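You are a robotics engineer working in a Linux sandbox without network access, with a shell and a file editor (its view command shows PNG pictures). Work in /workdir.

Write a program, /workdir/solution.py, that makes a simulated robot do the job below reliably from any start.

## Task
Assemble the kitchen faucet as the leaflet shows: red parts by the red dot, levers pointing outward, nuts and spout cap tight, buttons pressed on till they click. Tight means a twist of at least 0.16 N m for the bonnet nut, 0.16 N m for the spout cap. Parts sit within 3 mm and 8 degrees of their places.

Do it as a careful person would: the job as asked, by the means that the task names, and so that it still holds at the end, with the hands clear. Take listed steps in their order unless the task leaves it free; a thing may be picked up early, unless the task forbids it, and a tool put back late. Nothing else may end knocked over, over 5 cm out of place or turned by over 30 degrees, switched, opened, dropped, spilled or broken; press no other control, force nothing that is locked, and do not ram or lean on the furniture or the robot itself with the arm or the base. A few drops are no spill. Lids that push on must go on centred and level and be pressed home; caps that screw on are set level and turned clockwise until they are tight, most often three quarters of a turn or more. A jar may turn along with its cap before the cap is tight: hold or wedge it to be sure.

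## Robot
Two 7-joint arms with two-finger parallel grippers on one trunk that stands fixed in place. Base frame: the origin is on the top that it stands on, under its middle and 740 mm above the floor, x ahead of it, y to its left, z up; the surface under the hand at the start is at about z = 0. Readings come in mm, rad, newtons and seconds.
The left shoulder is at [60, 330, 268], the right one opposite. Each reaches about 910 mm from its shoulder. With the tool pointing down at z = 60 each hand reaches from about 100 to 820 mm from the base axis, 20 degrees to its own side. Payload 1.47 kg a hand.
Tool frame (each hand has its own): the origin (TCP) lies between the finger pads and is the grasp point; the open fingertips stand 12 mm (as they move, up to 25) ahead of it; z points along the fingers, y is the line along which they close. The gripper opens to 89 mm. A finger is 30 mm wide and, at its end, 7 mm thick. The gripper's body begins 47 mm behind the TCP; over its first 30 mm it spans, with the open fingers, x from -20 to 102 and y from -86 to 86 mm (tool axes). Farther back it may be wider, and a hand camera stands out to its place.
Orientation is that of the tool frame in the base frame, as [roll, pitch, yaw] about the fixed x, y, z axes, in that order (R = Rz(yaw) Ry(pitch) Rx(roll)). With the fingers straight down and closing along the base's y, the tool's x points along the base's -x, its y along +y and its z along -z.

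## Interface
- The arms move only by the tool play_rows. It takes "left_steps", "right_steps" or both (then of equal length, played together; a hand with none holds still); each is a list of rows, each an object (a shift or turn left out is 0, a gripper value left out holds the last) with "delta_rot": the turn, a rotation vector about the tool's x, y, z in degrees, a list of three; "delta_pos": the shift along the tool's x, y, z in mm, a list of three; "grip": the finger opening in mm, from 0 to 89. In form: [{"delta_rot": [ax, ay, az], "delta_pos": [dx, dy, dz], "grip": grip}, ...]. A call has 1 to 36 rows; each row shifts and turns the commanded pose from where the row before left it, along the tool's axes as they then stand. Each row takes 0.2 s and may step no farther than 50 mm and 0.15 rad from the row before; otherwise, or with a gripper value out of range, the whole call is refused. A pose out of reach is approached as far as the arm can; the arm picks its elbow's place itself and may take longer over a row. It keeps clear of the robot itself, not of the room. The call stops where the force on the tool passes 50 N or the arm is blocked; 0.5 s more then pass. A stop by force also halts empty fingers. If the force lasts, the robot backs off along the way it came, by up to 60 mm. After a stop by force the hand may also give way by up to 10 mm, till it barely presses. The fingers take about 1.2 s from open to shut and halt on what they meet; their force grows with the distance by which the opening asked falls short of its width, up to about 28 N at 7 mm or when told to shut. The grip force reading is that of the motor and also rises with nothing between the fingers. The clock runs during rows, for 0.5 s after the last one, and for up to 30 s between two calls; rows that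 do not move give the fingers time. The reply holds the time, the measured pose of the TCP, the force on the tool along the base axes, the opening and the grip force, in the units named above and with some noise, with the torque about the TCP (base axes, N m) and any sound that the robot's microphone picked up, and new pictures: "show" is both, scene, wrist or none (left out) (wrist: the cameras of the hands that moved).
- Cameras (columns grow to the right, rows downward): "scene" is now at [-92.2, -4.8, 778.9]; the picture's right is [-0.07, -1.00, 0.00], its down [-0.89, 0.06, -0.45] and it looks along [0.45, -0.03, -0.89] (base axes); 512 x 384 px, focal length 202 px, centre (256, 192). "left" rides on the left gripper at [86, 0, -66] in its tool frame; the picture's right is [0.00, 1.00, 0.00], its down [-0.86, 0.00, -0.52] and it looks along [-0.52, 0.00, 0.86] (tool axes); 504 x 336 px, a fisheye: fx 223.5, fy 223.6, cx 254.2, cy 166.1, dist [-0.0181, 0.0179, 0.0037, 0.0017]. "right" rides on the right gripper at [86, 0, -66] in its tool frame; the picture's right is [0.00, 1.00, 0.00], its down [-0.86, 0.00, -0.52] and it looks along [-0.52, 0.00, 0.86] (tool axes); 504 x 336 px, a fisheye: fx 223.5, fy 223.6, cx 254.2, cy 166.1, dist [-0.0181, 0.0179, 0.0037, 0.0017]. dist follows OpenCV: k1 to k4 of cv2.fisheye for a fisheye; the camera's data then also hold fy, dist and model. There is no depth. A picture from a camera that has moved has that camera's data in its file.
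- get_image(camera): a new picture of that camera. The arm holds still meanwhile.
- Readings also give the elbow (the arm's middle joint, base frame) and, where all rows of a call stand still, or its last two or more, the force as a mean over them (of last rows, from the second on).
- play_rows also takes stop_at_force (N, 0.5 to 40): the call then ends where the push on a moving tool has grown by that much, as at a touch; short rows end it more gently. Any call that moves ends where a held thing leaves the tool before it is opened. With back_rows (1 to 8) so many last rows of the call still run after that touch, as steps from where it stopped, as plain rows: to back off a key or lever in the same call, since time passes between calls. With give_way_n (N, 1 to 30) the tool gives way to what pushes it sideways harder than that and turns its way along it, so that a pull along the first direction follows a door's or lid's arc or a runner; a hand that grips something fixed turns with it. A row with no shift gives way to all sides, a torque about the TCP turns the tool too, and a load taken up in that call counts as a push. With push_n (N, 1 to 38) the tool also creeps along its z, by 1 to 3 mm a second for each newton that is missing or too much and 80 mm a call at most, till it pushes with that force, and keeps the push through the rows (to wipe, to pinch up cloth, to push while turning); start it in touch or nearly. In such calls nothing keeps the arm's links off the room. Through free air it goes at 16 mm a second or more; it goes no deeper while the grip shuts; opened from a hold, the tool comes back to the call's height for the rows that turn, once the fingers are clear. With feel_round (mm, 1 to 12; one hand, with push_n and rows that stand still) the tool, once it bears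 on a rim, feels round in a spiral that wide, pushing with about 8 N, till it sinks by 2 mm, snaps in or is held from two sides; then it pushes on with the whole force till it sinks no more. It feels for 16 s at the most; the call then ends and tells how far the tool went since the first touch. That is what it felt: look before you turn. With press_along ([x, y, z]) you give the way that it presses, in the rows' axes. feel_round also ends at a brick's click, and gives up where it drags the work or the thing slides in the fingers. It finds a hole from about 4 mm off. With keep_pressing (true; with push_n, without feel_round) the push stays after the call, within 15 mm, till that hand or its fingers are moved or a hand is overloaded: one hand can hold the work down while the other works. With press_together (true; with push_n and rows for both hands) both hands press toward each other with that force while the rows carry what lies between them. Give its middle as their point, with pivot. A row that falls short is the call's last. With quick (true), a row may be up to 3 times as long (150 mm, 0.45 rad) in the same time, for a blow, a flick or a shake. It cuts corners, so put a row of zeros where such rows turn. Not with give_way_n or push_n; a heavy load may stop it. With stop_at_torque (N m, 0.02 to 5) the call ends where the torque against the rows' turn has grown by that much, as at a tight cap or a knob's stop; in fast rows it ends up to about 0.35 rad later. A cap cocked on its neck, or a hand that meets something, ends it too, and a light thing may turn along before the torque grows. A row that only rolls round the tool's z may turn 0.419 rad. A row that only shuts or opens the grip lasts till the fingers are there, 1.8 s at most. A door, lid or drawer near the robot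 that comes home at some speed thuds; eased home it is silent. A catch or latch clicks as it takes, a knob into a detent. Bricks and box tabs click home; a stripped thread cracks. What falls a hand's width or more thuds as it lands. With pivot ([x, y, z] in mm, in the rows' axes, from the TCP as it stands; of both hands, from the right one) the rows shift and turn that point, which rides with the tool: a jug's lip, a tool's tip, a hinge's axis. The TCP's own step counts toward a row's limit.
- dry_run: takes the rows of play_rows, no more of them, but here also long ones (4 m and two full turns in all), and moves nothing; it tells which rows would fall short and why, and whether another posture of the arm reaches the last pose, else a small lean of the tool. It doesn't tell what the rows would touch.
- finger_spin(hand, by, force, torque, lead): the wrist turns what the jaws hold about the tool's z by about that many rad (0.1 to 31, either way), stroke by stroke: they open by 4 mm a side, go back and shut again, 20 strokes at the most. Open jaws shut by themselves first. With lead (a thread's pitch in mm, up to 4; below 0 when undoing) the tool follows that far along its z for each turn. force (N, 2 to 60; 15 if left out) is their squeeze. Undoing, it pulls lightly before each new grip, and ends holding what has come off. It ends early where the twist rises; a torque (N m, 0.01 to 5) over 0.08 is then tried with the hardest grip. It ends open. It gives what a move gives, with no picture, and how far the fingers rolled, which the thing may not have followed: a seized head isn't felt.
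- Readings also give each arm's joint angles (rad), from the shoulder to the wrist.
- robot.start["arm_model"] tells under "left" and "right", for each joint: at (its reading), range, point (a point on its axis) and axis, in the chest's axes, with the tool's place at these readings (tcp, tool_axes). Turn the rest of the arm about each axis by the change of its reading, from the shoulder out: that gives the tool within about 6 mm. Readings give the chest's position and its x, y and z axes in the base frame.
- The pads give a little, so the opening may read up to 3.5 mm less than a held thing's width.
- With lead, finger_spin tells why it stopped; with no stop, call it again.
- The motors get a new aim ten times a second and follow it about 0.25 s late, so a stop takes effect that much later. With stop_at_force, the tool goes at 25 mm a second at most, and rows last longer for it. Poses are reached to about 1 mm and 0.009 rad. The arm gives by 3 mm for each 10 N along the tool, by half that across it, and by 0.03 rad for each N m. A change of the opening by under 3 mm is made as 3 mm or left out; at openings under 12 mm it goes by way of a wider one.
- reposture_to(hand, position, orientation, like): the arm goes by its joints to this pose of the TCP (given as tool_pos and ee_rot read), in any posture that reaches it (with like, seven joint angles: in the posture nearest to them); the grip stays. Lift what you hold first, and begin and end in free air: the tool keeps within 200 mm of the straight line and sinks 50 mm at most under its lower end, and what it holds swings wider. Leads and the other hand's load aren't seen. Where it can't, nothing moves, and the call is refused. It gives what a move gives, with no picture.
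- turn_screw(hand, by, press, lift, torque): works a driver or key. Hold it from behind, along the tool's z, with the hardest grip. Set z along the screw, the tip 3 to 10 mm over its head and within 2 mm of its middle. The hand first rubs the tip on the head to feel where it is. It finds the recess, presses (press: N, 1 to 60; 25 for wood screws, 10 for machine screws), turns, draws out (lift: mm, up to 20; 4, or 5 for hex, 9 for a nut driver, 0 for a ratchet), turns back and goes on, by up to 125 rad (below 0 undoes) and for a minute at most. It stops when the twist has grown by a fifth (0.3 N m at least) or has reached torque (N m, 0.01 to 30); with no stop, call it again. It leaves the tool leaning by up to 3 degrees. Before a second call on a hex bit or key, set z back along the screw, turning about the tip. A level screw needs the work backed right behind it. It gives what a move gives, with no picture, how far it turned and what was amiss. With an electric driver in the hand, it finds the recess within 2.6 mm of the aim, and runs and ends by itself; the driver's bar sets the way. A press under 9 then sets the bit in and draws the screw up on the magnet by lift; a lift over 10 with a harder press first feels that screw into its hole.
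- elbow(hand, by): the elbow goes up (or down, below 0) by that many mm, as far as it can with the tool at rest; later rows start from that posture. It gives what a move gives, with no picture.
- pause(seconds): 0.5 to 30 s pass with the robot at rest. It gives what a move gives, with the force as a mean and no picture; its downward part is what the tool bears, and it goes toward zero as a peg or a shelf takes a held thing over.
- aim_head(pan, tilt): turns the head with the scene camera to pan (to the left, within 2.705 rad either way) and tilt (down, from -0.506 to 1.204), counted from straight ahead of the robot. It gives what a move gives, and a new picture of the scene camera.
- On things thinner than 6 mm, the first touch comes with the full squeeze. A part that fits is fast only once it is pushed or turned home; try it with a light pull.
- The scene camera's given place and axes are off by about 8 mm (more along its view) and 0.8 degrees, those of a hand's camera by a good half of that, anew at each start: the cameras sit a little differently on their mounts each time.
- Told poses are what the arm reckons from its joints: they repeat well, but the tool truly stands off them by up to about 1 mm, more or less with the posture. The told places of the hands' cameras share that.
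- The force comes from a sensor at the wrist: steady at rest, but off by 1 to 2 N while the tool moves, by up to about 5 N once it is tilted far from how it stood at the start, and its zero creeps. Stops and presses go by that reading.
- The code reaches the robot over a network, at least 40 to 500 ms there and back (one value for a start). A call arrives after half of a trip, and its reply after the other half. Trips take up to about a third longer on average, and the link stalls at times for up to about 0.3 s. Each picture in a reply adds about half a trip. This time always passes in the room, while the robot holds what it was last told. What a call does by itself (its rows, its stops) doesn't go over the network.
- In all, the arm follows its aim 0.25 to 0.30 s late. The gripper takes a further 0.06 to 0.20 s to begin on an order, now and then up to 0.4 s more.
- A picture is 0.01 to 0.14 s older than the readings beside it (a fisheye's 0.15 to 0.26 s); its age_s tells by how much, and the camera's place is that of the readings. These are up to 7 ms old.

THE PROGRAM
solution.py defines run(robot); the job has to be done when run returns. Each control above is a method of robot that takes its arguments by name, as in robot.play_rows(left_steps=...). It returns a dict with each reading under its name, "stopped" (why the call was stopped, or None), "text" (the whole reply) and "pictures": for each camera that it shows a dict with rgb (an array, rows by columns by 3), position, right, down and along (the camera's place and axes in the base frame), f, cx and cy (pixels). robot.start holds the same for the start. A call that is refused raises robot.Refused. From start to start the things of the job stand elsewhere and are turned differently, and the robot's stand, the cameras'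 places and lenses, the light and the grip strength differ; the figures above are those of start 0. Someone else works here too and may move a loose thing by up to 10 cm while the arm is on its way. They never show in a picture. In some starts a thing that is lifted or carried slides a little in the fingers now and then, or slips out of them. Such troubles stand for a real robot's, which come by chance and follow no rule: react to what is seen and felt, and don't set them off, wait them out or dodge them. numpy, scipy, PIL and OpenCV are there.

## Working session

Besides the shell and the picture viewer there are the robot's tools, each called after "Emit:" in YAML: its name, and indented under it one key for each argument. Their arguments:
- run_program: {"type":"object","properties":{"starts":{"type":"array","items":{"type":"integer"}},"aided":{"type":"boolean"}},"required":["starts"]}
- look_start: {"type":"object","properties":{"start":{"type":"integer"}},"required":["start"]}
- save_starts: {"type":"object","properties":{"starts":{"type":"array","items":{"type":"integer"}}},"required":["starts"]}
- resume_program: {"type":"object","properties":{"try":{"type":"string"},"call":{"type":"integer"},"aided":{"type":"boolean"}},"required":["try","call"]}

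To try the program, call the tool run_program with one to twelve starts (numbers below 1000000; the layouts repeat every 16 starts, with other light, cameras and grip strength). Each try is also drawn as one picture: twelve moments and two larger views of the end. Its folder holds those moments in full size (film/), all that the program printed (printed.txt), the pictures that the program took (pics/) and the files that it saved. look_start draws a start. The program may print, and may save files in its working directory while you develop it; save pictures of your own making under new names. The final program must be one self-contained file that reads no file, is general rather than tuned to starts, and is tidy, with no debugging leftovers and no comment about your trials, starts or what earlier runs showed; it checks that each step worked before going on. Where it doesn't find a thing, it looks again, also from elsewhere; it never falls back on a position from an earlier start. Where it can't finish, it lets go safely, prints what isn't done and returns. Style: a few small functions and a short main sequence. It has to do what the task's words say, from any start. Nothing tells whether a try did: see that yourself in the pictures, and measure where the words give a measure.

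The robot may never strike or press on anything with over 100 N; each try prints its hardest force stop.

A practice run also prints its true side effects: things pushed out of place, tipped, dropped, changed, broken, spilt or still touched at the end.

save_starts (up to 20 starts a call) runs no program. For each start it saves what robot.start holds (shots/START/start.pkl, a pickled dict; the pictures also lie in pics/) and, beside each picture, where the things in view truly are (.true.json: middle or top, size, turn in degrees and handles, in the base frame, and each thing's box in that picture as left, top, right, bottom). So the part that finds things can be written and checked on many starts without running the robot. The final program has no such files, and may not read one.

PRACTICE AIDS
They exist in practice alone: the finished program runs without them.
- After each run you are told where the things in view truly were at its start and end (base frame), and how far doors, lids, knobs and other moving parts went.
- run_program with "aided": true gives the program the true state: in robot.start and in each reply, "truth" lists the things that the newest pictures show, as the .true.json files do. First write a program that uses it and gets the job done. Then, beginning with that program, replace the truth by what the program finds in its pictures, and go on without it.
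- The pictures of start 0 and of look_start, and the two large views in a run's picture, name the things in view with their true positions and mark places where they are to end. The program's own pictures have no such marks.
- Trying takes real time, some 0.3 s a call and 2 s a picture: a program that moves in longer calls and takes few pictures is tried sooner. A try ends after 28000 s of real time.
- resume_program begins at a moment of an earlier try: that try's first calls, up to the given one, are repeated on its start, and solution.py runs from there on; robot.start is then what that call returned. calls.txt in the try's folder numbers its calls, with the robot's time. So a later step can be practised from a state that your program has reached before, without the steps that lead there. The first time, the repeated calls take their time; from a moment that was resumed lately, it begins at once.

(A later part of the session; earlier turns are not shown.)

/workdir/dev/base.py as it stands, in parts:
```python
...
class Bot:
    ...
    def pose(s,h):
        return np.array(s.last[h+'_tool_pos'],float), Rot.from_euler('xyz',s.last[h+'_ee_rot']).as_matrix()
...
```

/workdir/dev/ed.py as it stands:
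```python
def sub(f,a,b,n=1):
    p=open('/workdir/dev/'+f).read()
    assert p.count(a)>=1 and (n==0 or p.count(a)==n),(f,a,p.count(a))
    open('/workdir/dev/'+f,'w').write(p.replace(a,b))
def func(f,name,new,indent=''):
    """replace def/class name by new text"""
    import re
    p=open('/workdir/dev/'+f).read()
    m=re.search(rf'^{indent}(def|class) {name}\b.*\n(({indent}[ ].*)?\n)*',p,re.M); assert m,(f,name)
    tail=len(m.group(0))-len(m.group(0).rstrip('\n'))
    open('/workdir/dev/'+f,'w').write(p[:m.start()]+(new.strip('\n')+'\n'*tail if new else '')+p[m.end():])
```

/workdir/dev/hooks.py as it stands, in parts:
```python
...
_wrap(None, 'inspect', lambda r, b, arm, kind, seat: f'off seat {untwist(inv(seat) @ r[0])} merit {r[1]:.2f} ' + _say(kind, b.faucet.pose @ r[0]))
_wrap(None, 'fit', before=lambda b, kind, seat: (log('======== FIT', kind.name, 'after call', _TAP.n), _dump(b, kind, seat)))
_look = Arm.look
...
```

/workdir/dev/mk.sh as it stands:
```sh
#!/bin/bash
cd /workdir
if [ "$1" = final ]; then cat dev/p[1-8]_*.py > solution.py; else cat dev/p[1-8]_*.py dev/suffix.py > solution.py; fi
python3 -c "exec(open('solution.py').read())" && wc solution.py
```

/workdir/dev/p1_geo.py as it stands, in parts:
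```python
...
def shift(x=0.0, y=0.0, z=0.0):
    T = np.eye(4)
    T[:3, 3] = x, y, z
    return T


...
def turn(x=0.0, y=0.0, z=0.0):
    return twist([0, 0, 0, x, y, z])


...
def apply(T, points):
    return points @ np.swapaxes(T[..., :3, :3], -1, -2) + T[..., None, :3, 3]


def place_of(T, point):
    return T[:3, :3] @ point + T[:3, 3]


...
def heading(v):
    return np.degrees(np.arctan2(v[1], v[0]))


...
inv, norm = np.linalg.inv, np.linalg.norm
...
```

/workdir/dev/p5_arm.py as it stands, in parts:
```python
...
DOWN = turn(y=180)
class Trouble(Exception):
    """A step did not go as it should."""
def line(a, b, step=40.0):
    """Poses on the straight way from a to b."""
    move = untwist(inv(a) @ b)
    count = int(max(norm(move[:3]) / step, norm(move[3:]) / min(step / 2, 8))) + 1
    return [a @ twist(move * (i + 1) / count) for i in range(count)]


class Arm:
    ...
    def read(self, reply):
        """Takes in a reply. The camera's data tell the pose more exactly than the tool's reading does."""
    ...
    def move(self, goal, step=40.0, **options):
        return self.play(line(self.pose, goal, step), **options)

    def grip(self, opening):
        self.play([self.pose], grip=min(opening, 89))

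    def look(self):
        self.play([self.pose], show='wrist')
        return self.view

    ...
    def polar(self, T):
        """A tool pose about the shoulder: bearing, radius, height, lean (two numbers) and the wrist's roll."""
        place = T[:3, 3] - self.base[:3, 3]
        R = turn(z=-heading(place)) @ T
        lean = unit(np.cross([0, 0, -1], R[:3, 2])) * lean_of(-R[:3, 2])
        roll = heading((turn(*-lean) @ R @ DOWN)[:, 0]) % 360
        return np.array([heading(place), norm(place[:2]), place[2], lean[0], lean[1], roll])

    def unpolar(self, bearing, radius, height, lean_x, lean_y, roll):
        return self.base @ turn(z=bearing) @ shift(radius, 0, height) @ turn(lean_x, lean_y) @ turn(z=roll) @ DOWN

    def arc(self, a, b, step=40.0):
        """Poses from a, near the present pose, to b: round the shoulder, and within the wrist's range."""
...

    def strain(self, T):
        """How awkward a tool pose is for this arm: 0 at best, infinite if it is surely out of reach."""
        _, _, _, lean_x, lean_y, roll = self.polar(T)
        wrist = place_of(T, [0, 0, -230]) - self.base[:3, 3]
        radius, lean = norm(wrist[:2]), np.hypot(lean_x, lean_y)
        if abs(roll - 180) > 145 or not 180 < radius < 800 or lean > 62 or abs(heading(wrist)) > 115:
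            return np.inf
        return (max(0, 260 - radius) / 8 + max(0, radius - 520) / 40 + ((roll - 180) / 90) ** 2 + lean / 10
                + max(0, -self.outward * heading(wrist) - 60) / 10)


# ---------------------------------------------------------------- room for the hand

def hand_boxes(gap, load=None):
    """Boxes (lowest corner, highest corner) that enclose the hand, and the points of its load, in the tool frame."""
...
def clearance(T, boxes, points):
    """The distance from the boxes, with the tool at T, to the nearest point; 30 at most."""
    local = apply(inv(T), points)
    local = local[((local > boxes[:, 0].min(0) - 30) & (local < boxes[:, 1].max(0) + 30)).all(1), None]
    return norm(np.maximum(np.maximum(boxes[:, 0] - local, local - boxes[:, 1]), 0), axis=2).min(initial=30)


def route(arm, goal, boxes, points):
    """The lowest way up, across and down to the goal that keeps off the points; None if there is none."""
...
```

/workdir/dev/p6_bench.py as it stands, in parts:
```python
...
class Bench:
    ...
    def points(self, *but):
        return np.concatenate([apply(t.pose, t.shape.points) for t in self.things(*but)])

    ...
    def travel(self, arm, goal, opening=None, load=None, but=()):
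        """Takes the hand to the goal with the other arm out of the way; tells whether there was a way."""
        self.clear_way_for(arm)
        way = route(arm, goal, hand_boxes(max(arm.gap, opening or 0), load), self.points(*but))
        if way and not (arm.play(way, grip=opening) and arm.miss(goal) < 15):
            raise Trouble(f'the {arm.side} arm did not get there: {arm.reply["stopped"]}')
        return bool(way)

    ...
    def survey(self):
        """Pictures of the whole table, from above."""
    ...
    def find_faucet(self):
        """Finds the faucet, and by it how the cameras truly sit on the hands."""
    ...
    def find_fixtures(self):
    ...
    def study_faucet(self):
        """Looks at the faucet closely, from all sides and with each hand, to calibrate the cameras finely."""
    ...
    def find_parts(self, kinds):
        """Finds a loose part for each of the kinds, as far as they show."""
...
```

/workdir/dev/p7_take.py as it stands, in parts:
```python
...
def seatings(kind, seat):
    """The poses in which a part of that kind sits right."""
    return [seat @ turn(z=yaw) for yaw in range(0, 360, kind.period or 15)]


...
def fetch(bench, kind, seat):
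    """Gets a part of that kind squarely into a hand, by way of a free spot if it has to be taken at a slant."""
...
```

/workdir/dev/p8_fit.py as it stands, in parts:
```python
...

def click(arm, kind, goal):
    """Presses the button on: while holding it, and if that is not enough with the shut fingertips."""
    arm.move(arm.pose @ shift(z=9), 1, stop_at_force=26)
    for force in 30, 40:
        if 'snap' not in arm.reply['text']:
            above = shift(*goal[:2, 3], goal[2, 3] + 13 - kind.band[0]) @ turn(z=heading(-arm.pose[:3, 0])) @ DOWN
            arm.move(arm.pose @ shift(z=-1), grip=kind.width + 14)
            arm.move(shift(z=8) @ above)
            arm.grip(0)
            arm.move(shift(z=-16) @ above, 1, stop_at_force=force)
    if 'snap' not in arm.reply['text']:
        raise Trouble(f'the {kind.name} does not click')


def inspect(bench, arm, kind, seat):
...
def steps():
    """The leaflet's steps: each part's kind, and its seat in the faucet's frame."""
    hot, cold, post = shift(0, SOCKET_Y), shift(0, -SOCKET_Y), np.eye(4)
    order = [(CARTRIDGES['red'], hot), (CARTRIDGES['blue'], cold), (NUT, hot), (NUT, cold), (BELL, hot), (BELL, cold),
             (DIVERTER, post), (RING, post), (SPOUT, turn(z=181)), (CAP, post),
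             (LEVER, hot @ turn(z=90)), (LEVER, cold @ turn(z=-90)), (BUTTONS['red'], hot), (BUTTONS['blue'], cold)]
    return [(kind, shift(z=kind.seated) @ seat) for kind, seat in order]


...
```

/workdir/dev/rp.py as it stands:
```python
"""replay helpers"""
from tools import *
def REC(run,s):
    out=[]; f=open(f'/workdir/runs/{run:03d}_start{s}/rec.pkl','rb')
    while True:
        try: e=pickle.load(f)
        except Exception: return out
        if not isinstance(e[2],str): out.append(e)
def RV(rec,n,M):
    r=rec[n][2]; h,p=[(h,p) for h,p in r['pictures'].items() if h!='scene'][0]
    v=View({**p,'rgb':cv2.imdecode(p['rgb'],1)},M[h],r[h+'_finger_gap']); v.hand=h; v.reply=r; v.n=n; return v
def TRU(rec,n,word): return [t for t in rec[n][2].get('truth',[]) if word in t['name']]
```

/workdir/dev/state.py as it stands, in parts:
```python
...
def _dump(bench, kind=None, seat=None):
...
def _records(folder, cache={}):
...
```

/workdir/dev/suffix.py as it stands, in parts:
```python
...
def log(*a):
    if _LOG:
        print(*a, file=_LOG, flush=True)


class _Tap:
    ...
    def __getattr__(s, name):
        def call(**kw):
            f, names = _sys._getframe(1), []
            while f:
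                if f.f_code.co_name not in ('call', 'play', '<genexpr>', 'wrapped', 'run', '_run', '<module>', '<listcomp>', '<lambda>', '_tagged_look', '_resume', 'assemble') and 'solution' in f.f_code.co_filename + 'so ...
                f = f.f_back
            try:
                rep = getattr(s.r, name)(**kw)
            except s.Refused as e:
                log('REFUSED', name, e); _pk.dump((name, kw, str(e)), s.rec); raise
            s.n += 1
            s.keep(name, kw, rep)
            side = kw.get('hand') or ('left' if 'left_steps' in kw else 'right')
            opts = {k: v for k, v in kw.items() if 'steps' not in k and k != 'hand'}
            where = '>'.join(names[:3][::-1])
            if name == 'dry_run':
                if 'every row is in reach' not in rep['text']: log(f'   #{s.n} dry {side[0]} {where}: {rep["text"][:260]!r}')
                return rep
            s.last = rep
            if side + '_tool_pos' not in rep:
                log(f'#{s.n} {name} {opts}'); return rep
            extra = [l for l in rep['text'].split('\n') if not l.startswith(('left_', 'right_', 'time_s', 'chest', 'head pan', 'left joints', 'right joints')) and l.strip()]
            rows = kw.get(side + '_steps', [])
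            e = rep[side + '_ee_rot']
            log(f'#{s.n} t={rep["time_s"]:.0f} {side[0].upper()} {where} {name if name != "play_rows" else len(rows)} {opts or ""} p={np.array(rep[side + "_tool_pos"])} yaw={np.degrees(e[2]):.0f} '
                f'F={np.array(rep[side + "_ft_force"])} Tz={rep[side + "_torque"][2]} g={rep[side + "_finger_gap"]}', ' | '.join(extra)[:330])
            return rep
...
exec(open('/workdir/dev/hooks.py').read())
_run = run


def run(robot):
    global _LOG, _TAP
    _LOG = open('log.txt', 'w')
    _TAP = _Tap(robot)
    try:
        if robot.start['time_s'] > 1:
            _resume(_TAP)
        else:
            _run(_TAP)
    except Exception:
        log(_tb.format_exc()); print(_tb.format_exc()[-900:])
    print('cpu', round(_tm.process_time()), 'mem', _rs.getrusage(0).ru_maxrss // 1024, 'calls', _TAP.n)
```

```bash
cd /workdir; for s in 0 1 3 6; do echo == $s; grep -E "= approach|dry|FIT" runs/021_start$s/log.txt | sed -E 's/ +/ /g; s/= approach \[[0-9.]*s\]//; s/after call.*//; s/would fall short: row [0-9, ]*//; s/another posture.*/AP/' | cut -c1-150 | awk '/FIT/{n=$0;next}{print n, $0; n=""}' | sed 's/======== FIT//' | awk '!/polar/ || /button|lever|^ *(left|right) polar/' | head -24; done; cd dev; python3 - <<'EOF'
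from rp import *
rec=REC(21,0)
r=rec[475][2]; print(r['text'])
print(rec[0][2]['arm_model'])
EOF
```

```text
== 0
 bell   #240 dry r travel>route>reaches: 'right hand (row 24: the arm is stretched; short by 48.0 mm and 0.07 rad; AP
  #241 dry r travel>route>reaches: 'right hand (row 23: the arm is stretched; short by 62.0 mm and 0.087 rad; AP
  #242 dry r travel>route>reaches: 'right hand (row 22: the arm is stretched; short by 49.0 mm and 0.07 rad; AP
  #244 dry r travel>route>reaches: 'right hand (row 24: the arm is stretched; short by 48.0 mm and 0.07 rad; AP
  #245 dry r travel>route>reaches: 'right hand (row 23: the arm is stretched; short by 63.0 mm and 0.087 rad; AP
  #246 dry r travel>route>reaches: 'right hand (row 22: the arm is stretched; short by 37.0 mm and 0.052 rad; AP
  #248 dry r travel>route>reaches: 'right hand (row 24: the arm is stretched; short by 48.0 mm and 0.087 rad; AP
  #249 dry r travel>route>reaches: 'right hand (row 23: the arm is stretched; short by 75.0 mm and 0.14 rad; AP
  #250 dry r travel>route>reaches: 'right hand (row 22: the arm is stretched; short by 49.0 mm and 0.087 rad; AP
  #252 dry r travel>route>reaches: 'right hand (row 24: the arm is stretched; short by 48.0 mm and 0.07 rad; AP
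  #253 dry r travel>route>reaches: 'right hand (row 23: the arm is stretched; short by 72.0 mm and 0.105 rad; AP
  #254 dry r travel>route>reaches: 'right hand (row 22: the arm is stretched; short by 49.0 mm and 0.07 rad; AP
  #256 dry r travel>route>reaches: 'right hand (row 24: the arm is stretched; short by 56.0 mm and 0.105 rad; AP
  #257 dry r travel>route>reaches: 'right hand (row 23: the arm is stretched; short by 63.0 mm and 0.122 rad; AP
  #258 dry r travel>route>reaches: 'right hand (row 22: the arm is stretched; short by 49.0 mm and 0.087 rad; AP
  #260 dry r travel>route>reaches: 'right hand (row 24: the arm is stretched; short by 57.0 mm and 0.052 rad; AP
  #261 dry r travel>route>reaches: 'right hand (row 23: the arm is stretched; short by 75.0 mm and 0.07 rad; AP
  #262 dry r travel>route>reaches: 'right hand (row 22: the arm is stretched; short by 49.0 mm and 0.052 rad; AP
  #264 dry r travel>route>reaches: 'right hand (row 24: the arm is stretched; short by 56.0 mm and 0.105 rad; AP
  #265 dry r travel>route>reaches: 'right hand (row 23: the arm is stretched; short by 63.0 mm and 0.122 rad; AP
  #266 dry r travel>route>reaches: 'right hand (row 22: the arm is stretched; short by 49.0 mm and 0.087 rad; AP
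  #268 dry r travel>route>reaches: 'right hand (row 24: the arm is stretched; short by 55.0 mm and 0.052 rad; AP
  #269 dry r travel>route>reaches: 'right hand (row 23: the arm is stretched; short by 63.0 mm and 0.052 rad; AP
  #270 dry r travel>route>reaches: 'right hand (row 22: the arm is stretched; short by 49.0 mm and 0.052 rad; AP
== 1
   right polar [ 70.8 564.6 62.6 0. 0. 132.7] part in tool [ 0. 0. 62.6]
 nut   #170 dry r take>approach>reaches: 'right hand (row 17: the arm would meet the other arm; short by 65.0 mm and 0.175 rad; AP
   right polar [ 89.2 432.4 27.2 0. 0. 134.8] part in tool [ 0. 0. 27.2]
 lever    right polar [ -2.4 467. 27.2 0. -0. 83.6] part in tool [ 0. 0. 27.2]
 lever    right polar [-12. 252.9 27.2 -0. -0. 276.5] part in tool [ 0. -0. 27.2]
 red button   #463 dry l take>approach>reaches: 'left hand (row 20: the arm would meet the other arm; short by 56.0 mm and 0.105 rad; no clear posture reaches the 
  #464 dry l take>approach>reaches: 'left hand (row 20: the arm would meet the other arm; short by 49.0 mm and 0.087 rad; no clear posture reaches the 
  #465 dry l take>approach>reaches: 'left hand (row 20: the arm would meet the other arm; short by 77.0 mm and 0.122 rad; no clear posture reaches the 
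  #466 dry l take>approach>reaches: 'left hand (row 19: the arm would meet the other arm; short by 6.0 mm and 0.017 rad; no clear posture reaches the l
  #467 dry l take>approach>reaches: 'left hand (row 20: the arm would meet the other arm; short by 81.0 mm and 0.105 rad; no clear posture reaches the 
  #468 dry l take>approach>reaches: 'left hand (row 20: the arm would meet the other arm; short by 69.0 mm and 0.087 rad; no clear posture reaches the 
  #469 dry l take>approach>reaches: 'left hand (row 19: the arm would meet the other arm; short by 34.0 mm and 0.087 rad; no clear posture reaches the 
  #470 dry l take>approach>reaches: 'left hand (row 20: the arm would meet the other arm; short by 51.0 mm and 0.052 rad; no clear posture reaches the 
  #471 dry l take>approach>reaches: 'left hand (row 19: the arm would meet the other arm; short by 30.0 mm and 0.087 rad; no clear posture reaches the 
  #472 dry l take>approach>reaches: 'left hand (row 20: the arm would meet the other arm; short by 44.0 mm and 0.035 rad; no clear posture reaches the 
  #473 dry l take>approach>reaches: 'left hand (row 20: the arm would meet the other arm; short by 47.0 mm and 0.14 rad; no clear posture reaches the l
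  #474 dry l take>approach>reaches: 'left hand (row 20: the arm would meet the other arm; short by 59.0 mm and 0.035 rad; no clear posture reaches the 
  #475 dry l take>approach>reaches: 'left hand (row 20: the arm would meet the other arm; short by 60.0 mm and 0.192 rad; no clear posture reaches the 
  #476 dry l take>approach>reaches: 'left hand (row 20: the arm would meet the other arm; short by 58.0 mm and 0.017 rad; no clear posture reaches the 
  #477 dry l take>approach>reaches: 'left hand (row 20: the arm would meet the other arm; short by 75.0 mm and 0.262 rad; no clear posture reaches the 
  #478 dry l take>approach>reaches: 'left hand (row 20: the arm would meet the other arm; short by 58.0 mm and 0.017 rad; no clear posture reaches the 
  #479 dry l take>approach>reaches: 'left hand (row 19: the arm would meet the other arm; short by 5.0 mm and 0.017 rad; no clear posture reaches the l
  #480 dry l take>approach>reaches: 'left hand (row 18: the arm would meet the other arm; short by 10.0 mm and 0.017 rad; no clear posture reaches the 
  #481 dry l take>approach>reaches: 'left hand (row 19: the arm would meet the other arm; short by 74.0 mm and 0.157 rad; no clear posture reaches the 
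== 3
 red cartridge   #76 dry r take>approach>reaches: 'right hand (row 13: the arm would meet the other arm; short by 4.0 mm and 0.017 rad; AP
  #77 dry r take>approach>reaches: 'right hand (row 11: the arm would meet the other arm; short by 5.0 mm and 0.0 rad; AP
  #78 dry r take>approach>reaches: 'right hand (row 24: the arm would meet the other arm; short by 3.0 mm and 0.017 rad; AP
  #82 dry l take>approach>reaches: "left hand (row 25: the arm would meet the robot's body; short by 22.0 mm and 0.0 rad; AP
  #83 dry l take>approach>reaches: "left hand (row 29: the arm would meet the robot's body; short by 24.0 mm and 0.0 rad; AP
  #84 dry l take>approach>reaches: "left hand (row 19: the arm would meet the robot's body; short by 22.0 mm and 0.017 rad; AP
   left polar [-47.1 196.4 61.7 -3. 14.7 191.4] part in tool [ 9.7 0. 61.3]
   left polar [-48.2 279.9 62.6 -0.1 -0.1 165.6] part in tool [ 0. 0. 62.6]
 lever    left polar [-53.7 400.1 32.3 27.5 -47.6 210. ] part in tool [-18.6 0. 29.7]
  #417 dry l travel>route>reaches: 'left hand (row 12: joint 1, 5 at its end (1 is at the shoulder); short by 3.0 mm and 0.052 rad; AP
  #418 dry l travel>route>reaches: 'left hand (row 14: joint 1, 5 at its end (1 is at the shoulder); short by 5.0 mm and 0.087 rad; AP
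  #419 dry l travel>route>reaches: 'left hand (row 16: joint 1, 5 at its end (1 is at the shoulder); short by 5.0 mm and 0.087 rad; AP
  #421 dry l travel>route>reaches: 'left hand (row 11: joint 1, 5 at its end (1 is at the shoulder); short by 6.0 mm and 0.087 rad; AP
  #422 dry l travel>route>reaches: 'left hand (row 12: joint 1, 5 at its end (1 is at the shoulder); short by 4.0 mm and 0.052 rad; AP
  #423 dry l travel>route>reaches: 'left hand (row 14: joint 1, 5 at its end (1 is at the shoulder); short by 7.0 mm and 0.105 rad; AP
   right polar [ 70.6 413.4 27.2 0.3 0.2 180.9] part in tool [ 0. 0. 27.2]
 lever    right polar [-14.5 307.8 27.2 0. 0. 168.7] part in tool [ 0. -0. 27.2]
 red button   #479 dry l take>approach>reaches: 'left hand (row 15: joint 6, 7 at its end (1 is at the shoulder); short by 22.0 mm and 0.035 rad; no clear posture 
  #480 dry l take>approach>reaches: 'left hand (row 9: joint 6, 7 at its end (1 is at the shoulder); short by 49.0 mm and 0.035 rad; no clear posture r
  #481 dry l take>approach>reaches: 'left hand (row 10: joint 6, 7 at its end (1 is at the shoulder); short by 50.0 mm and 0.052 rad; no clear posture 
  #482 dry l take>approach>reaches: 'left hand (row 8: joint 6, 7 at its end (1 is at the shoulder); short by 37.0 mm and 0.017 rad; no clear posture r
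  #483 dry l take>approach>reaches: 'left hand (row 15: joint 5, 6 at its end (1 is at the shoulder); short by 20.0 mm and 0.035 rad; no clear posture 
  #484 dry l take>approach>reaches: 'left hand (row 11: joint 6, 7 at its end (1 is at the shoulder); short by 61.0 mm and 0.07 rad; no clear posture r
  #485 dry l take>approach>reaches: 'left hand (row 15: joint 6, 7 at its end (1 is at the shoulder); short by 45.0 mm and 0.07 rad; no clear posture r
== 6
 nut   #171 dry r travel>route>reaches: 'right hand (row 23: the arm is stretched; short by 25.0 mm and 0.035 rad; AP
  #172 dry r travel>route>reaches: 'right hand (row 22: the arm is stretched; short by 36.0 mm and 0.052 rad; AP
  #173 dry r travel>route>reaches: 'right hand (row 21: the arm is stretched; short by 24.0 mm and 0.035 rad; AP
  #174 dry r take>approach>reaches: 'right hand (row 25: the arm would meet the other arm; short by 12.0 mm and 0.017 rad; no clear posture reaches the
  #176 dry r travel>route>reaches: 'right hand (row 23: the arm is stretched; short by 13.0 mm and 0.017 rad; AP
  #177 dry r travel>route>reaches: 'right hand (row 22: the arm is stretched; short by 36.0 mm and 0.035 rad; AP
  #178 dry r travel>route>reaches: 'right hand (row 21: the arm is stretched; short by 24.0 mm and 0.017 rad; AP
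  #179 dry r take>approach>reaches: 'right hand (row 25: the arm would meet the other arm; short by 12.0 mm and 0.0 rad; no clear posture reaches the l
   left polar [ 2.2 156.4 30.9 2.4 24.9 174.6] part in tool [ 3.6 -0. 32.4]
   left polar [ 23.9 279.6 27.3 0.1 0.1 170.9] part in tool [ 0. -0. 27.2]
 lever    right polar [-18.4 270.7 27.2 -0. 0. 242. ] part in tool [ 0. 0. 27.2]
 lever   #487 dry l take>approach>reaches: 'left hand (row 25: the arm is stretched; short by 20.0 mm and 0.017 rad; no clear posture reaches the last pose fr
  #488 dry l take>approach>reaches: 'left hand (row 25: the arm is stretched; short by 24.0 mm and 0.052 rad; no clear posture reaches the last pose fr
  #489 dry l take>approach>reaches: 'left hand (row 25: the arm is stretched; short by 12.0 mm and 0.0 rad; no clear posture reaches the last pose from
  #490 dry l take>approach>reaches: 'left hand (row 25: the arm is stretched; short by 20.0 mm and 0.035 rad; no clear posture reaches the last pose fr
  #491 dry l take>approach>reaches: 'left hand (row 25: the arm is stretched; short by 25.0 mm and 0.017 rad; no clear posture reaches the last pose fr
  #492 dry l take>approach>reaches: 'left hand (row 25: the arm is stretched; short by 25.0 mm and 0.052 rad; no clear posture reaches the last pose fr
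  #493 dry l take>approach>reaches: 'left hand (row 24: the arm is stretched; short by 12.0 mm and 0.017 rad; no clear posture reaches the last pose fr
  #494 dry l take>approach>reaches: 'left hand (row 25: the arm is stretched; short by 37.0 mm and 0.052 rad; no clear posture reaches the last pose fr
  #495 dry l take>approach>reaches: 'left hand (row 25: the arm is stretched; short by 13.0 mm and 0.017 rad; no clear posture reaches the last pose fr
   right polar [-51.7 134. 32. 18.5 29.7 148.1] part in tool [10.6 0. 31.7]
   right polar [-64.5 292.6 27.2 -0.2 -0. 121.1] part in tool [ 0. 0. 27.2]
 red button   #530 dry l take>approach>reaches: 'left hand (row 20: the arm would meet the other arm; short by 34.0 mm and 0.07 rad; AP
  #531 dry l take>approach>reaches: 'left hand (row 20: the arm would meet the other arm; short by 6.0 mm and 0.017 rad; AP
time_s: 825.0
left_tool_pos: [170.0, -162.9, 95.4]
left_ee_rot: [3.141, -0.002, -2.96]
left_ft_force: [-0.5, 0.6, 0.7]
left_mean force: [-0.41, 0.52, 0.87]
left_torque: [-0.11, -0.07, -0.01]
left_finger_gap: 43.5
left_grasp_force: 0.1
left_joint angles: [1.993, 0.37, -0.677, 2.068, 0.323, 0.806, -1.838]
left_elbow: [30.9, 184.8, 526.0]
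right_tool_pos: [90.6, -697.2, 341.4]
right_ee_rot: [-3.14, -0.002, -1.489]
right_ft_force: [-0.6, 0.6, -0.3]
right_mean force: [-0.67, 0.38, -0.27]
right_torque: [-0.08, -0.07, -0.01]
right_finger_gap: 70.5
right_grasp_force: 0.1
right_joint angles: [-0.614, -0.508, -0.667, 2.075, -0.305, 1.482, 0.298]
right_elbow: [-46.1, -295.1, 544.0]
left joints allow a turn about the tool's z of: [1.396, -3.316]
chest position: [0.1, -0.2, 267.7]
chest axes: [[1.0, 0.0, 0.0], [0.0, 1.0, 0.0], [0.0, 0.0, 1.0]]
head pan, tilt: [-0.07, 1.1]
{'left': {'at': [1.1116, -0.51801, -0.42621, 2.01935, -0.2063, 1.59977, -2.41117], 'range': [[-3.05433, 3.05433], [-2.02458, 2.05949], [-3.05433, 3.05433], [-0.05236, 3.15905], [-3.05433, 3.05433], [-1.65806, 3.10669], [-3.05433, 3.05433]], 'point': [[60.0, 330.0, 0.0], [60.0, 330.0, 0.0], [-4.3, 460.1, 254.6], [33.5, 432.5, 278.3], [297.7, 217.6, 364.2], [297.7, 217.6, 364.2], [354.4, 166.9, 267.2]], 'axis': [[0.0, 0.0, -1.0], [0.8964, 0.4433, 0.0], [0.2195, -0.4439, -0.8688], [0.6569, 0.7256, -0.2048], [-0.7452, 0.6662, -0.0295], [0.6665, 0.7455, 0.0], [-0.0004, 0.0004, 1.0]], 'slides': [False, False, False, False, False, False, False], 'tcp': [354.4, 166.9, 117.4], 'tool_axes': [[-1.0, -0.0009, -0.0004], [-0.0009, 1.0, -0.0004], [0.0004, -0.0004, -1.0]]}, 'right': {'at': [1.00164, -0.47944, -0.35483, 2.07729, -0.16197, 1.51861, -2.44887], 'range': [[-3.05433, 3.05433], [-2.02458, 2.05949], [-3.05433, 3.05433], [-0.05236, 3.15905], [-3.05433, 3.05433], [-1.65806, 3.10669], [-3.05433, 3.05433]], 'point': [[60.0, -330.0, 0.0], [60.0, -330.0, 0.0], [-12.8, -443.8, 260.0], [26.1, -416.9, 282.7], [300.3, -205.5, 341.2], [300.3, -205.5, 341.2], [358.8, -157.1, 244.2]], 'axis': [[0.0, 0.0, 1.0], [-0.8423, 0.539, 0.0], [-0.2486, -0.3885, 0.8873], [-0.6238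, 0.765, 0.1602], [0.7686, 0.6376, -0.0522], [-0.6385, 0.7696, -0.0009], [0.0005, -0.0008, -1.0]], 'slides': [False, False, False, False, False, False, False], 'tcp': [358.9, -157.2, 94.4], 'tool_axes': [[-1.0, 0.0001, -0.0005], [0.0001, 1.0, -0.0008], [0.0005, -0.0008, -1.0]]}}
```

```bash
cd /workdir/dev
cat > exper.py <<'EOF'
def _startno(): return int(_os.getcwd().split('start')[-1])


def _map(robot):
    bench = Bench(robot); out = []
    for arm in bench.arms:
        o = arm.outward
        bench.travel(arm, arm.unpolar(-20 * o, 370, 250, 0, 0, 180))
        def test(tag, T, high=200):
            up = shift(z=high - T[2, 3]) @ T
            poses = arm.arc(arm.pose, up, 60); n = len(poses); poses += line(up, T, 45)
            poses = poses[-36:]
            txt = robot.r.dry_run(**{arm.side + '_steps': arm.rows(poses)})['text']
            out.append((arm.side, tag, T, n, len(poses), txt))
        for r, b, roll in product(range(110, 260, 20), (-60, 0, 50), (60, 120, 180, 240, 300)):
            test(('near', r, b, roll), arm.unpolar(-b * o, r, 27, 0, 0, roll))
        if arm.side == 'left':
            continue
        for r in range(600, 780, 20):
            test(('far', r), arm.unpolar(20, r, 27, 0, 0, 180))
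        for x, y, roll in product((70, 130, 190, 250, 310, 370), (-60, 0, 60, 120, 180, 240), (60, 120, 180, 240, 300)):
            b, r = arm.polar(shift(x, y))[:2]
            test(('cross', x, y, roll), arm.unpolar(b, r, 27, 0, 0, roll))
        for r, lean, d, up in product((130, 200, 300, 400, 500, 600), (25, 45, 60), range(0, 360, 45), (1, -1)):
            if up < 0 and lean > 30: continue
            T = arm.base @ turn(z=10) @ shift(r, 0, 27) @ turn(z=d) @ turn(y=lean) @ turn(z=0 if up < 0 else 180) @ DOWN
            if abs(arm.polar(T)[5] - 180) < 150: test(('lean', r, lean, d, up), T)
    _pk.dump(out, open('map.pkl', 'wb'))


def _drops(robot):
    bench, todo = Bench(robot), steps()
    bench.survey(); bench.find_faucet(); bench.find_fixtures(); bench.study_faucet()
    bench.find_parts([kind for kind, _ in todo])
    rng = np.random.default_rng(_startno())
    for kind, seat in todo:
        try:
            arm, held = fetch(bench, kind, bench.faucet.pose @ seat)
            seat = min(seatings(kind, seat), key=lambda T: arm.strain(bench.faucet.pose @ T @ inv(held)))
            goal = shift(z=kind.clear - kind.seated) @ bench.faucet.pose @ seat @ inv(held)
            way = route(arm, goal, hand_boxes(arm.gap, apply(held, kind.shape.points)), bench.points())
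            k = rng.integers(len(way) * 0.75)
            rows = arm.rows(way[:36])
            for row in rows[k:]: row['grip'] = kind.width + 20
            arm.call('play_rows', **{arm.side + '_steps': rows})
            log('DROPPED', kind.name, way[k][:3, 3])
            arm.grip(kind.width + 20)
        except Exception as e:
            log('exp trouble', repr(e))
            for arm in bench.arms:
                if arm.pose[2, 3] < 200: arm.grip(arm.gap + 15); arm.move(arm.pose @ shift(z=-40), 15)
    bench.parts = []
    bench.survey(); _dump(bench)
    things = {}
    for v in bench.views:
        for t in _records(v.source[0])[v.source[1]][2]['truth']: things[t['name'], tuple(np.round(np.array(t['centre']) / 8))] = t
    near = []
    for t in sorted(things.values(), key=lambda t: t['centre'][1]):
        log('LIES', t)
        if 'leaflet' in t['name'] or t['centre'][2] < -20 or any(norm(np.subtract(t['centre'], n[0]['centre'])) < 5 for n in near): continue
        P = shift(*t['centre']); arm = min(bench.arms, key=lambda a: a.strain(a.unpolar(*a.polar(P)[:2], 100, 0, 0, 180)) + a.polar(P)[1] / 100)
        bearing, radius = arm.polar(P)[:2]; got = []
        for roll in 70, 180, 290:
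            for h in 115, 150, 185:
                T = arm.unpolar(bearing, max(radius, 230), h, 0, 0, roll)
                try:
                    if clearance(T, hand_boxes(89), bench.points()) > 25 and bench.travel(arm, T, opening=89):
                        got.append(arm.look().source); break
                except Trouble as e: log(e)
        near.append((t, got))
    _pk.dump(near, open('near.pkl', 'wb'))


def _experiment():
    s = _startno()
    return _map if s == 1584 else _drops if 1600 <= s < 1700 else None
EOF
python3 - <<'EOF'
from ed import *
sub('suffix.py',"_run = run\n","exec(open('/workdir/dev/exper.py').read())\n_run = run\n")
sub('suffix.py',"            _run(_TAP)\n","            (_experiment() or _run)(_TAP)\n")
func('p5_arm.py','strain','''
    def strain(self, T):
        """How awkward a tool pose is for this arm: 0 at best, infinite if it is surely out of reach."""
        _, _, _, lean_x, lean_y, roll = self.polar(T)
        wrist = place_of(T, [0, 0, -230]) - self.base[:3, 3]
        radius, lean = norm(wrist[:2]), np.hypot(lean_x, lean_y)
        apart = norm(wrist[:2] + [0, 2 * self.base[1, 3]])
        if abs(roll - 180) > 145 or not 180 < radius < 690 or lean > 62 or abs(heading(wrist)) > 115 or apart < 215:
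            return np.inf
        return (max(0, 260 - radius) / 8 + max(0, radius - 520) / 30 + ((roll - 180) / 90) ** 2 + lean / 10
                + max(0, -self.outward * heading(wrist) - 60) / 10 + max(0, 320 - apart) / 10)
''','    ')
func('p8_fit.py','click','''
def click(arm, kind, goal):
    """Lets the button go and presses it home with the shut fingertips."""
    above = shift(*goal[:2, 3], goal[2, 3] + 21 - kind.band[0]) @ turn(z=heading(-arm.pose[:3, 0])) @ DOWN
    arm.grip(kind.width + 14)
    arm.move(above)
    arm.grip(0)
    for force in 30, 40:
        arm.move(shift(z=-24) @ above, 1, stop_at_force=force)
        if 'snap' in arm.reply['text']:
            return
        arm.move(above)
    raise Trouble(f'the {kind.name} does not click')
''')
sub('p8_fit.py',"turn(z=181)","turn(z=183.5)")
EOF
./mk.sh
```

```text
 1220  7506 58713 solution.py
```

Emit:
run_program:
  starts: [1584,1600,1607,1608,2,4,5,9]
  aided: true

```text
start 1584: the program ran to its end; ended at 108 s after 606 calls; force stops 0; side effects: none; picture: runs/022_start1584/film.png
truly, at the start (base frame, mm): hot cartridge middle [476.0, 135.0, 30.0], turned 133.0 degrees; bell cover middle [268.0, 302.0, 20.0], turned 67.0 degrees; lever handle middle [186.0, -110.0, 8.0], turned -4.0 degrees; cold cartridge middle [489.0, -53.0, 30.0], turned -104.0 degrees; bell cover middle [506.0, 253.0, 20.0], turned 169.0 degrees; lever handle middle [145.0, -169.0, 8.0], turned -169.0 degrees; spray diverter middle [419.0, 362.0, 14.0], turned -9.0 degrees; bearing ring middle [342.0, 343.0, 5.0], turned 91.0 degrees; swivel spout middle [375.0, -396.0, 29.0], turned 144.0 degrees; bonnet nut middle [173.0, 4.0, 8.0], turned -149.0 degrees; hot button middle [202.0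, -262.0, 6.0], turned 75.0 degrees; bonnet nut middle [299.0, 65.0, 8.0], turned 24.0 degrees; cold button middle [178.0, -219.0, 6.0], turned -17.0 degrees; spout cap middle [339.0, -264.0, 16.0], turned 27.0 degrees; leaflet middle [654.0, -36.0, 133.0], turned -83.0 degrees
truly, at the end (base frame, mm): hot cartridge middle [476.0, 135.0, 30.0], turned 133.0 degrees; bell cover middle [268.0, 302.0, 20.0], turned 67.0 degrees; lever handle middle [186.0, -110.0, 8.0], turned -4.0 degrees; cold cartridge middle [489.0, -53.0, 30.0], turned -104.0 degrees; bell cover middle [506.0, 253.0, 20.0], turned 169.0 degrees; lever handle middle [145.0, -169.0, 8.0], turned -169.0 degrees; spray diverter middle [419.0, 362.0, 14.0], turned -9.0 degrees; bearing ring middle [342.0, 343.0, 5.0], turned 91.0 degrees; swivel spout middle [375.0, -396.0, 29.0], turned 144.0 degrees; bonnet nut middle [173.0, 4.0, 8.0], turned -149.0 degrees; hot button middle [202.0, -262.0, 6.0], turned 75.0 degrees; bonnet nut middle [299.0, 65.0, 8.0], turned 24.0 degrees; cold button middle [178.0, -219.0, 6.0], turned -17.0 degrees; spout cap middle [339.0, -264.0, 16.0], turned 27.0 degrees; leaflet middle [654.0, -36.0, 133.0], turned -83.0 degrees
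cpu 2 mem 103 calls 9

start 1600: the program ran to its end; ended at 946 s after 445 calls; force stops 0; side effects: none; picture: runs/022_start1600/film.png
truly, at the start (base frame, mm): hot cartridge middle [476.0, 135.0, 30.0], turned 133.0 degrees; bell cover middle [268.0, 302.0, 20.0], turned 67.0 degrees; lever handle middle [186.0, -110.0, 8.0], turned -4.0 degrees; cold cartridge middle [489.0, -53.0, 30.0], turned -104.0 degrees; bell cover middle [506.0, 253.0, 20.0], turned 169.0 degrees; lever handle middle [145.0, -169.0, 8.0], turned -169.0 degrees; spray diverter middle [419.0, 362.0, 14.0], turned -9.0 degrees; bearing ring middle [342.0, 343.0, 5.0], turned 91.0 degrees; swivel spout middle [375.0, -396.0, 29.0], turned 144.0 degrees; bonnet nut middle [173.0, 4.0, 8.0], turned -149.0 degrees; hot button middle [202.0, -262.0, 6.0], turned 75.0 degrees; bonnet nut middle [299.0, 65.0, 8.0], turned 24.0 degrees; cold button middle [178.0, -219.0, 6.0], turned -17.0 degrees; spout cap middle [339.0, -264.0, 16.0], turned 27.0 degrees; leaflet middle [654.0, -36.0, 133.0], turned -83.0 degrees
truly, at the end (base frame, mm): hot cartridge middle [457.0, 152.0, 13.0], turned 121.0 degrees; bell cover middle [474.0, 118.0, 25.0], turned 115.0 degrees; lever handle middle [266.0, -161.0, 8.0], turned -64.0 degrees; bell cover middle [516.0, 271.0, 20.0], turned 163.0 degrees; lever handle middle [294.0, -57.0, 11.0], turned 126.0 degrees; spray diverter middle [463.0, 180.0, 8.0], turned 150.0 degrees; bearing ring middle [342.0, 342.0, 5.0], turned 91.0 degrees; swivel spout middle [306.0, -301.0, 16.0], turned -58.0 degrees; bonnet nut middle [173.0, 4.0, 8.0], turned -149.0 degrees; hot button middle [235.0, -80.0, 10.0], turned -9.0 degrees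; bonnet nut middle [295.0, 139.0, 8.0], turned 24.0 degrees; spout cap middle [395.0, -411.0, 20.0], turned -15.0 degrees
cpu 67 mem 329 calls 445

start 1607: the program ran to its end; ended at 876 s after 507 calls; force stops 0; side effects: none; picture: runs/022_start1607/film.png
truly, at the start (base frame, mm): hot cartridge middle [332.0, 229.0, 30.0], turned -174.0 degrees; bell cover middle [587.0, 56.0, 20.0], turned -42.0 degrees; lever handle middle [298.0, -136.0, 8.0], turned 16.0 degrees; cold cartridge middle [328.0, -192.0, 30.0], turned 174.0 degrees; bell cover middle [327.0, 83.0, 20.0], turned 125.0 degrees; lever handle middle [136.0, -543.0, 8.0], turned 61.0 degrees; spray diverter middle [209.0, -94.0, 14.0], turned -171.0 degrees; bearing ring middle [228.0, 232.0, 5.0], turned -13.0 degrees; swivel spout middle [352.0, -511.0, 24.0], turned 171.0 degrees; bonnet nut middle [214.0, -14.0, 8.0], turned -122.0 degrees; hot button middle [299.0, -293.0, 6.0], turned -120.0 degrees; bonnet nut middle [189.0, 165.0, 8.0], turned -134.0 degrees; cold button middle [197.0, -149.0, 6.0], turned -83.0 degrees; spout cap middle [193.0, -237.0, 16.0], turned -6.0 degrees; leaflet middle [615.0, -252.0, 133.0], turned -90.0 degrees
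truly, at the end (base frame, mm): hot cartridge middle [325.0, 287.0, 14.0], turned -169.0 degrees; lever handle middle [188.0, -117.0, 8.0], turned -1.0 degrees; cold cartridge middle [260.0, -225.0, 14.0], turned -131.0 degrees; bell cover middle [285.0, 59.0, 20.0], turned 112.0 degrees; lever handle middle [303.0, -370.0, 7.0], turned 155.0 degrees; spray diverter middle [257.0, -43.0, 14.0], turned -110.0 degrees; bearing ring middle [228.0, 232.0, 5.0], turned -13.0 degrees; swivel spout middle [388.0, -383.0, 38.0], turned 46.0 degrees; bonnet nut middle [210.0, -16.0, 8.0], turned -111.0 degrees; hot button middle [50.0, -412.0, 10.0], turned 16.0 degrees; bonnet nut middle [137.0, 63.0, 8.0], turned -11.0 degrees; cold button middle [197.0, -149.0, 6.0], turned -83.0 degrees; spout cap middle [369.0, -334.0, 20.0], turned 74.0 degrees
cpu 76 mem 324 calls 507

start 1608: the program ran to its end; ended at 705 s after 352 calls; force stops 0; side effects: fa bell1 on the floor; picture: runs/022_start1608/film.png
truly, at the start (base frame, mm): hot cartridge middle [270.0, -54.0, 30.0], turned 57.0 degrees; bell cover middle [283.0, -122.0, 20.0], turned 82.0 degrees; lever handle middle [112.0, -453.0, 8.0], turned -9.0 degrees; cold cartridge middle [283.0, 181.0, 30.0], turned 117.0 degrees; bell cover middle [518.0, 126.0, 20.0], turned -7.0 degrees; lever handle middle [340.0, -584.0, 8.0], turned -32.0 degrees; spray diverter middle [344.0, 129.0, 14.0], turned 164.0 degrees; bearing ring middle [334.0, 270.0, 5.0], turned -178.0 degrees; swivel spout middle [505.0, -537.0, 24.0], turned 169.0 degrees; bonnet nut middle [261.0, 48.0, 8.0], turned 132.0 degrees; hot button middle [216.0, -417.0, 6.0], turned 123.0 degrees; bonnet nut middle [162.0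, 205.0, 8.0], turned -122.0 degrees; cold button middle [270.0, -223.0, 6.0], turned 115.0 degrees; spout cap middle [288.0, -394.0, 16.0], turned 70.0 degrees; leaflet middle [621.0, -175.0, 133.0], turned -84.0 degrees
truly, at the end (base frame, mm): 
cpu 65 mem 322 calls 352

start 2: the program ran to its end; ended at 1104 s after 482 calls; force stops 0; side effects: none; picture: runs/022_start2/film.png
truly, at the start (base frame, mm): hot cartridge middle [137.0, 124.0, 30.0], turned -140.0 degrees; bell cover middle [127.0, -88.0, 20.0], turned -140.0 degrees; lever handle middle [103.0, -453.0, 8.0], turned -140.0 degrees; cold cartridge middle [334.0, 67.0, 30.0], turned -176.0 degrees; bell cover middle [307.0, 170.0, 20.0], turned -58.0 degrees; lever handle middle [496.0, -304.0, 8.0], turned 101.0 degrees; spray diverter middle [271.0, 51.0, 14.0], turned 156.0 degrees; bearing ring middle [314.0, 262.0, 5.0], turned 26.0 degrees; swivel spout middle [343.0, -517.0, 25.0], turned -43.0 degrees; bonnet nut middle [208.0, -133.0, 8.0], turned -27.0 degrees; hot button middle [161.0, -310.0, 6.0], turned -57.0 degrees; bonnet nut middle [189.0, -11.0, 8.0], turned -3.0 degrees; cold button middle [239.0, -341.0, 6.0], turned 51.0 degrees; spout cap middle [326.0, -162.0, 16.0], turned 157.0 degrees; leaflet middle [659.0, -184.0, 133.0], turned -90.0 degrees
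truly, at the end (base frame, mm): hot cartridge middle [400.0, -48.0, 93.0], turned -90.0 degrees; bell cover middle [400.0, -252.0, 82.0], turned 160.0 degrees; lever handle middle [103.0, -453.0, 8.0], turned -140.0 degrees; cold cartridge middle [400.0, -252.0, 93.0], turned -90.0 degrees; bell cover middle [401.0, -48.0, 82.0], turned -59.0 degrees; lever handle middle [496.0, -304.0, 8.0], turned 101.0 degrees; spray diverter middle [401.0, -150.0, 122.0], turned 127.0 degrees; bearing ring middle [401.0, -150.0, 67.0], turned -18.0 degrees; swivel spout middle [328.0, -155.0, 111.0], turned -86.0 degrees; hot button middle [161.0, -310.0, 6.0], turned -57.0 degrees; cold button middle [239.0, -341.0, 6.0], turned 51.0 degrees; spout cap middle [326.0, -162.0, 16.0], turned 157.0 degrees
fitted: red cartridge
fitted: blue cartridge
fitted: nut
fitted: nut
fitted: bell
fitted: bell
fitted: diverter
fitted: ring
fitted: spout
no way to take the cap
no way to take the cap
no way to take the cap
cpu 1536 mem 337 calls 482

start 4: the program ran to its end; ended at 1062 s after 523 calls; force stops 0; side effects: none; picture: runs/022_start4/film.png
truly, at the start (base frame, mm): hot cartridge middle [107.0, 140.0, 30.0], turned 133.0 degrees; bell cover middle [289.0, 253.0, 20.0], turned -110.0 degrees; lever handle middle [61.0, -196.0, 8.0], turned 57.0 degrees; cold cartridge middle [300.0, 82.0, 30.0], turned -138.0 degrees; bell cover middle [320.0, 402.0, 20.0], turned -31.0 degrees; lever handle middle [185.0, -327.0, 8.0], turned -69.0 degrees; spray diverter middle [319.0, 148.0, 14.0], turned -1.0 degrees; bearing ring middle [297.0, 501.0, 5.0], turned 123.0 degrees; swivel spout middle [475.0, -229.0, 24.0], turned -69.0 degrees; bonnet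 nut middle [256.0, 20.0, 8.0], turned 174.0 degrees; hot button middle [187.0, -93.0, 6.0], turned -120.0 degrees; bonnet nut middle [182.0, 222.0, 8.0], turned -21.0 degrees; cold button middle [182.0, -37.0, 6.0], turned -102.0 degrees; spout cap middle [308.0, -162.0, 16.0], turned -81.0 degrees; leaflet middle [601.0, 167.0, 133.0], turned -103.0 degrees
truly, at the end (base frame, mm): bell cover middle [400.0, 151.0, 82.0], turned -109.0 degrees; lever handle middle [399.0, 178.0, 110.0], turned 91.0 degrees; cold cartridge middle [400.0, -52.0, 93.0], turned -90.0 degrees; bell cover middle [400.0, -52.0, 82.0], turned -76.0 degrees; lever handle middle [401.0, -79.0, 109.0], turned -90.0 degrees; spray diverter middle [401.0, 50.0, 122.0], turned 133.0 degrees; bearing ring middle [401.0, 50.0, 67.0], turned 30.0 degrees; swivel spout middle [330.0, 51.0, 114.0], turned -91.0 degrees; hot button middle [400.0, 152.0, 125.0], turned -119.0 degrees; cold button middle [400.0, -52.0, 125.0], turned -131.0 degrees; spout cap middle [400.0, 50.0, 128.0], turned 35.0 degrees
fitted: red cartridge
fitted: blue cartridge
fitted: nut
fitted: nut
fitted: bell
fitted: bell
fitted: diverter
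fitted: ring
fitted: spout
fitted: cap
fitted: lever
fitted: lever
fitted: red button
fitted: blue button
cpu 86 mem 320 calls 523

start 5: the program ran to its end; ended at 1132 s after 597 calls; force stops 0; side effects: none; picture: runs/022_start5/film.png
truly, at the start (base frame, mm): hot cartridge middle [459.0, 304.0, 30.0], turned 69.0 degrees; bell cover middle [281.0, 371.0, 20.0], turned 93.0 degrees; lever handle middle [219.0, -172.0, 8.0], turned 86.0 degrees; cold cartridge middle [215.0, 297.0, 30.0], turned 73.0 degrees; bell cover middle [506.0, 435.0, 20.0], turned -43.0 degrees; lever handle middle [313.0, -320.0, 8.0], turned -93.0 degrees; spray diverter middle [340.0, 376.0, 14.0], turned 52.0 degrees; bearing ring middle [226.0, 72.0, 5.0], turned -127.0 degrees; swivel spout middle [438.0, -330.0, 55.0], turned -10.0 degrees; bonnet nut middle [77.0, 61.0, 8.0], turned -180.0 degrees; hot button middle [131.0, -211.0, 6.0], turned -62.0 degrees; bonnet nut middle [232.0, 219.0, 8.0], turned 22.0 degrees; cold button middle [294.0, -32.0, 6.0], turned 149.0 degrees; spout cap middle [278.0, -224.0, 16.0], turned -156.0 degrees; leaflet middle [620.0, 122.0, 133.0], turned -88.0 degrees
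truly, at the end (base frame, mm): hot cartridge middle [400.0, 102.0, 93.0], turned 90.0 degrees; bell cover middle [400.0, 103.0, 82.0], turned 45.0 degrees; lever handle middle [400.0, 129.0, 109.0], turned 90.0 degrees; cold cartridge middle [400.0, -102.0, 93.0], turned -90.0 degrees; bell cover middle [400.0, -103.0, 82.0], turned -119.0 degrees; lever handle middle [311.0, -317.0, 8.0], turned -91.0 degrees; bearing ring middle [399.0, 0.0, 67.0], turned -124.0 degrees; swivel spout middle [330.0, -1.0, 114.0], turned -90.0 degrees; hot button middle [131.0, -211.0, 6.0], turned -62.0 degrees; cold button middle [294.0, -32.0, 6.0], turned 149.0 degrees; spout cap middle [400.0, 0.0, 128.0], turned -39.0 degrees
fitted: red cartridge
the blue cartridge has slipped out
fitted: blue cartridge
fitted: nut
fitted: nut
fitted: bell
the bell has slipped out
fitted: bell
fitted: diverter
fitted: ring
fitted: spout
fitted: cap
fitted: lever
the lever has slipped out
cpu 152 mem 343 calls 597

start 9: the program ran to its end; ended at 1219 s after 540 calls; force stops 0; side effects: none; picture: runs/022_start9/film.png
truly, at the start (base frame, mm): hot cartridge middle [333.0, 330.0, 30.0], turned 18.0 degrees; bell cover middle [322.0, 74.0, 20.0], turned 12.0 degrees; lever handle middle [241.0, -571.0, 8.0], turned 17.0 degrees; cold cartridge middle [91.0, 109.0, 30.0], turned -166.0 degrees; bell cover middle [283.0, 163.0, 20.0], turned -137.0 degrees; lever handle middle [237.0, -286.0, 8.0], turned 27.0 degrees; spray diverter middle [327.0, -1.0, 14.0], turned -33.0 degrees; bearing ring middle [555.0, 269.0, 5.0], turned -49.0 degrees; swivel spout middle [443.0, -446.0, 25.0], turned -77.0 degrees; bonnet nut middle [187.0, -120.0, 8.0], turned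 20.0 degrees; hot button middle [273.0, -466.0, 6.0], turned 123.0 degrees; bonnet nut middle [188.0, 155.0, 8.0], turned 13.0 degrees; cold button middle [281.0, -370.0, 6.0], turned 131.0 degrees; spout cap middle [275.0, -175.0, 16.0], turned 156.0 degrees; leaflet middle [588.0, -120.0, 133.0], turned -89.0 degrees
truly, at the end (base frame, mm): hot cartridge middle [400.0, -48.0, 93.0], turned -90.0 degrees; bell cover middle [400.0, -48.0, 82.0], turned 12.0 degrees; lever handle middle [241.0, -571.0, 8.0], turned 17.0 degrees; cold cartridge middle [400.0, -252.0, 93.0], turned -90.0 degrees; bell cover middle [401.0, -252.0, 82.0], turned -86.0 degrees; lever handle middle [237.0, -286.0, 8.0], turned 27.0 degrees; spray diverter middle [401.0, -150.0, 122.0], turned 176.0 degrees; bearing ring middle [401.0, -150.0, 67.0], turned -95.0 degrees; swivel spout middle [328.0, -151.0, 111.0], turned -89.0 degrees; hot button middle [273.0, -466.0, 6.0], turned 123.0 degrees; cold button middle [281.0, -370.0, 6.0], turned 131.0 degrees; spout cap middle [265.0, -99.0, 16.0], turned 157.0 degrees
fitted: red cartridge
fitted: blue cartridge
the nut has slipped out
fitted: nut
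fitted: nut
fitted: bell
the left arm did not get there: stopped in row 6 (left hand): the held thing left the tool; the commanded pose is now the measured one
fitted: bell
fitted: diverter
fitted: ring
fitted: spout
the cap is not where it was
cpu 445 mem 346 calls 540
```

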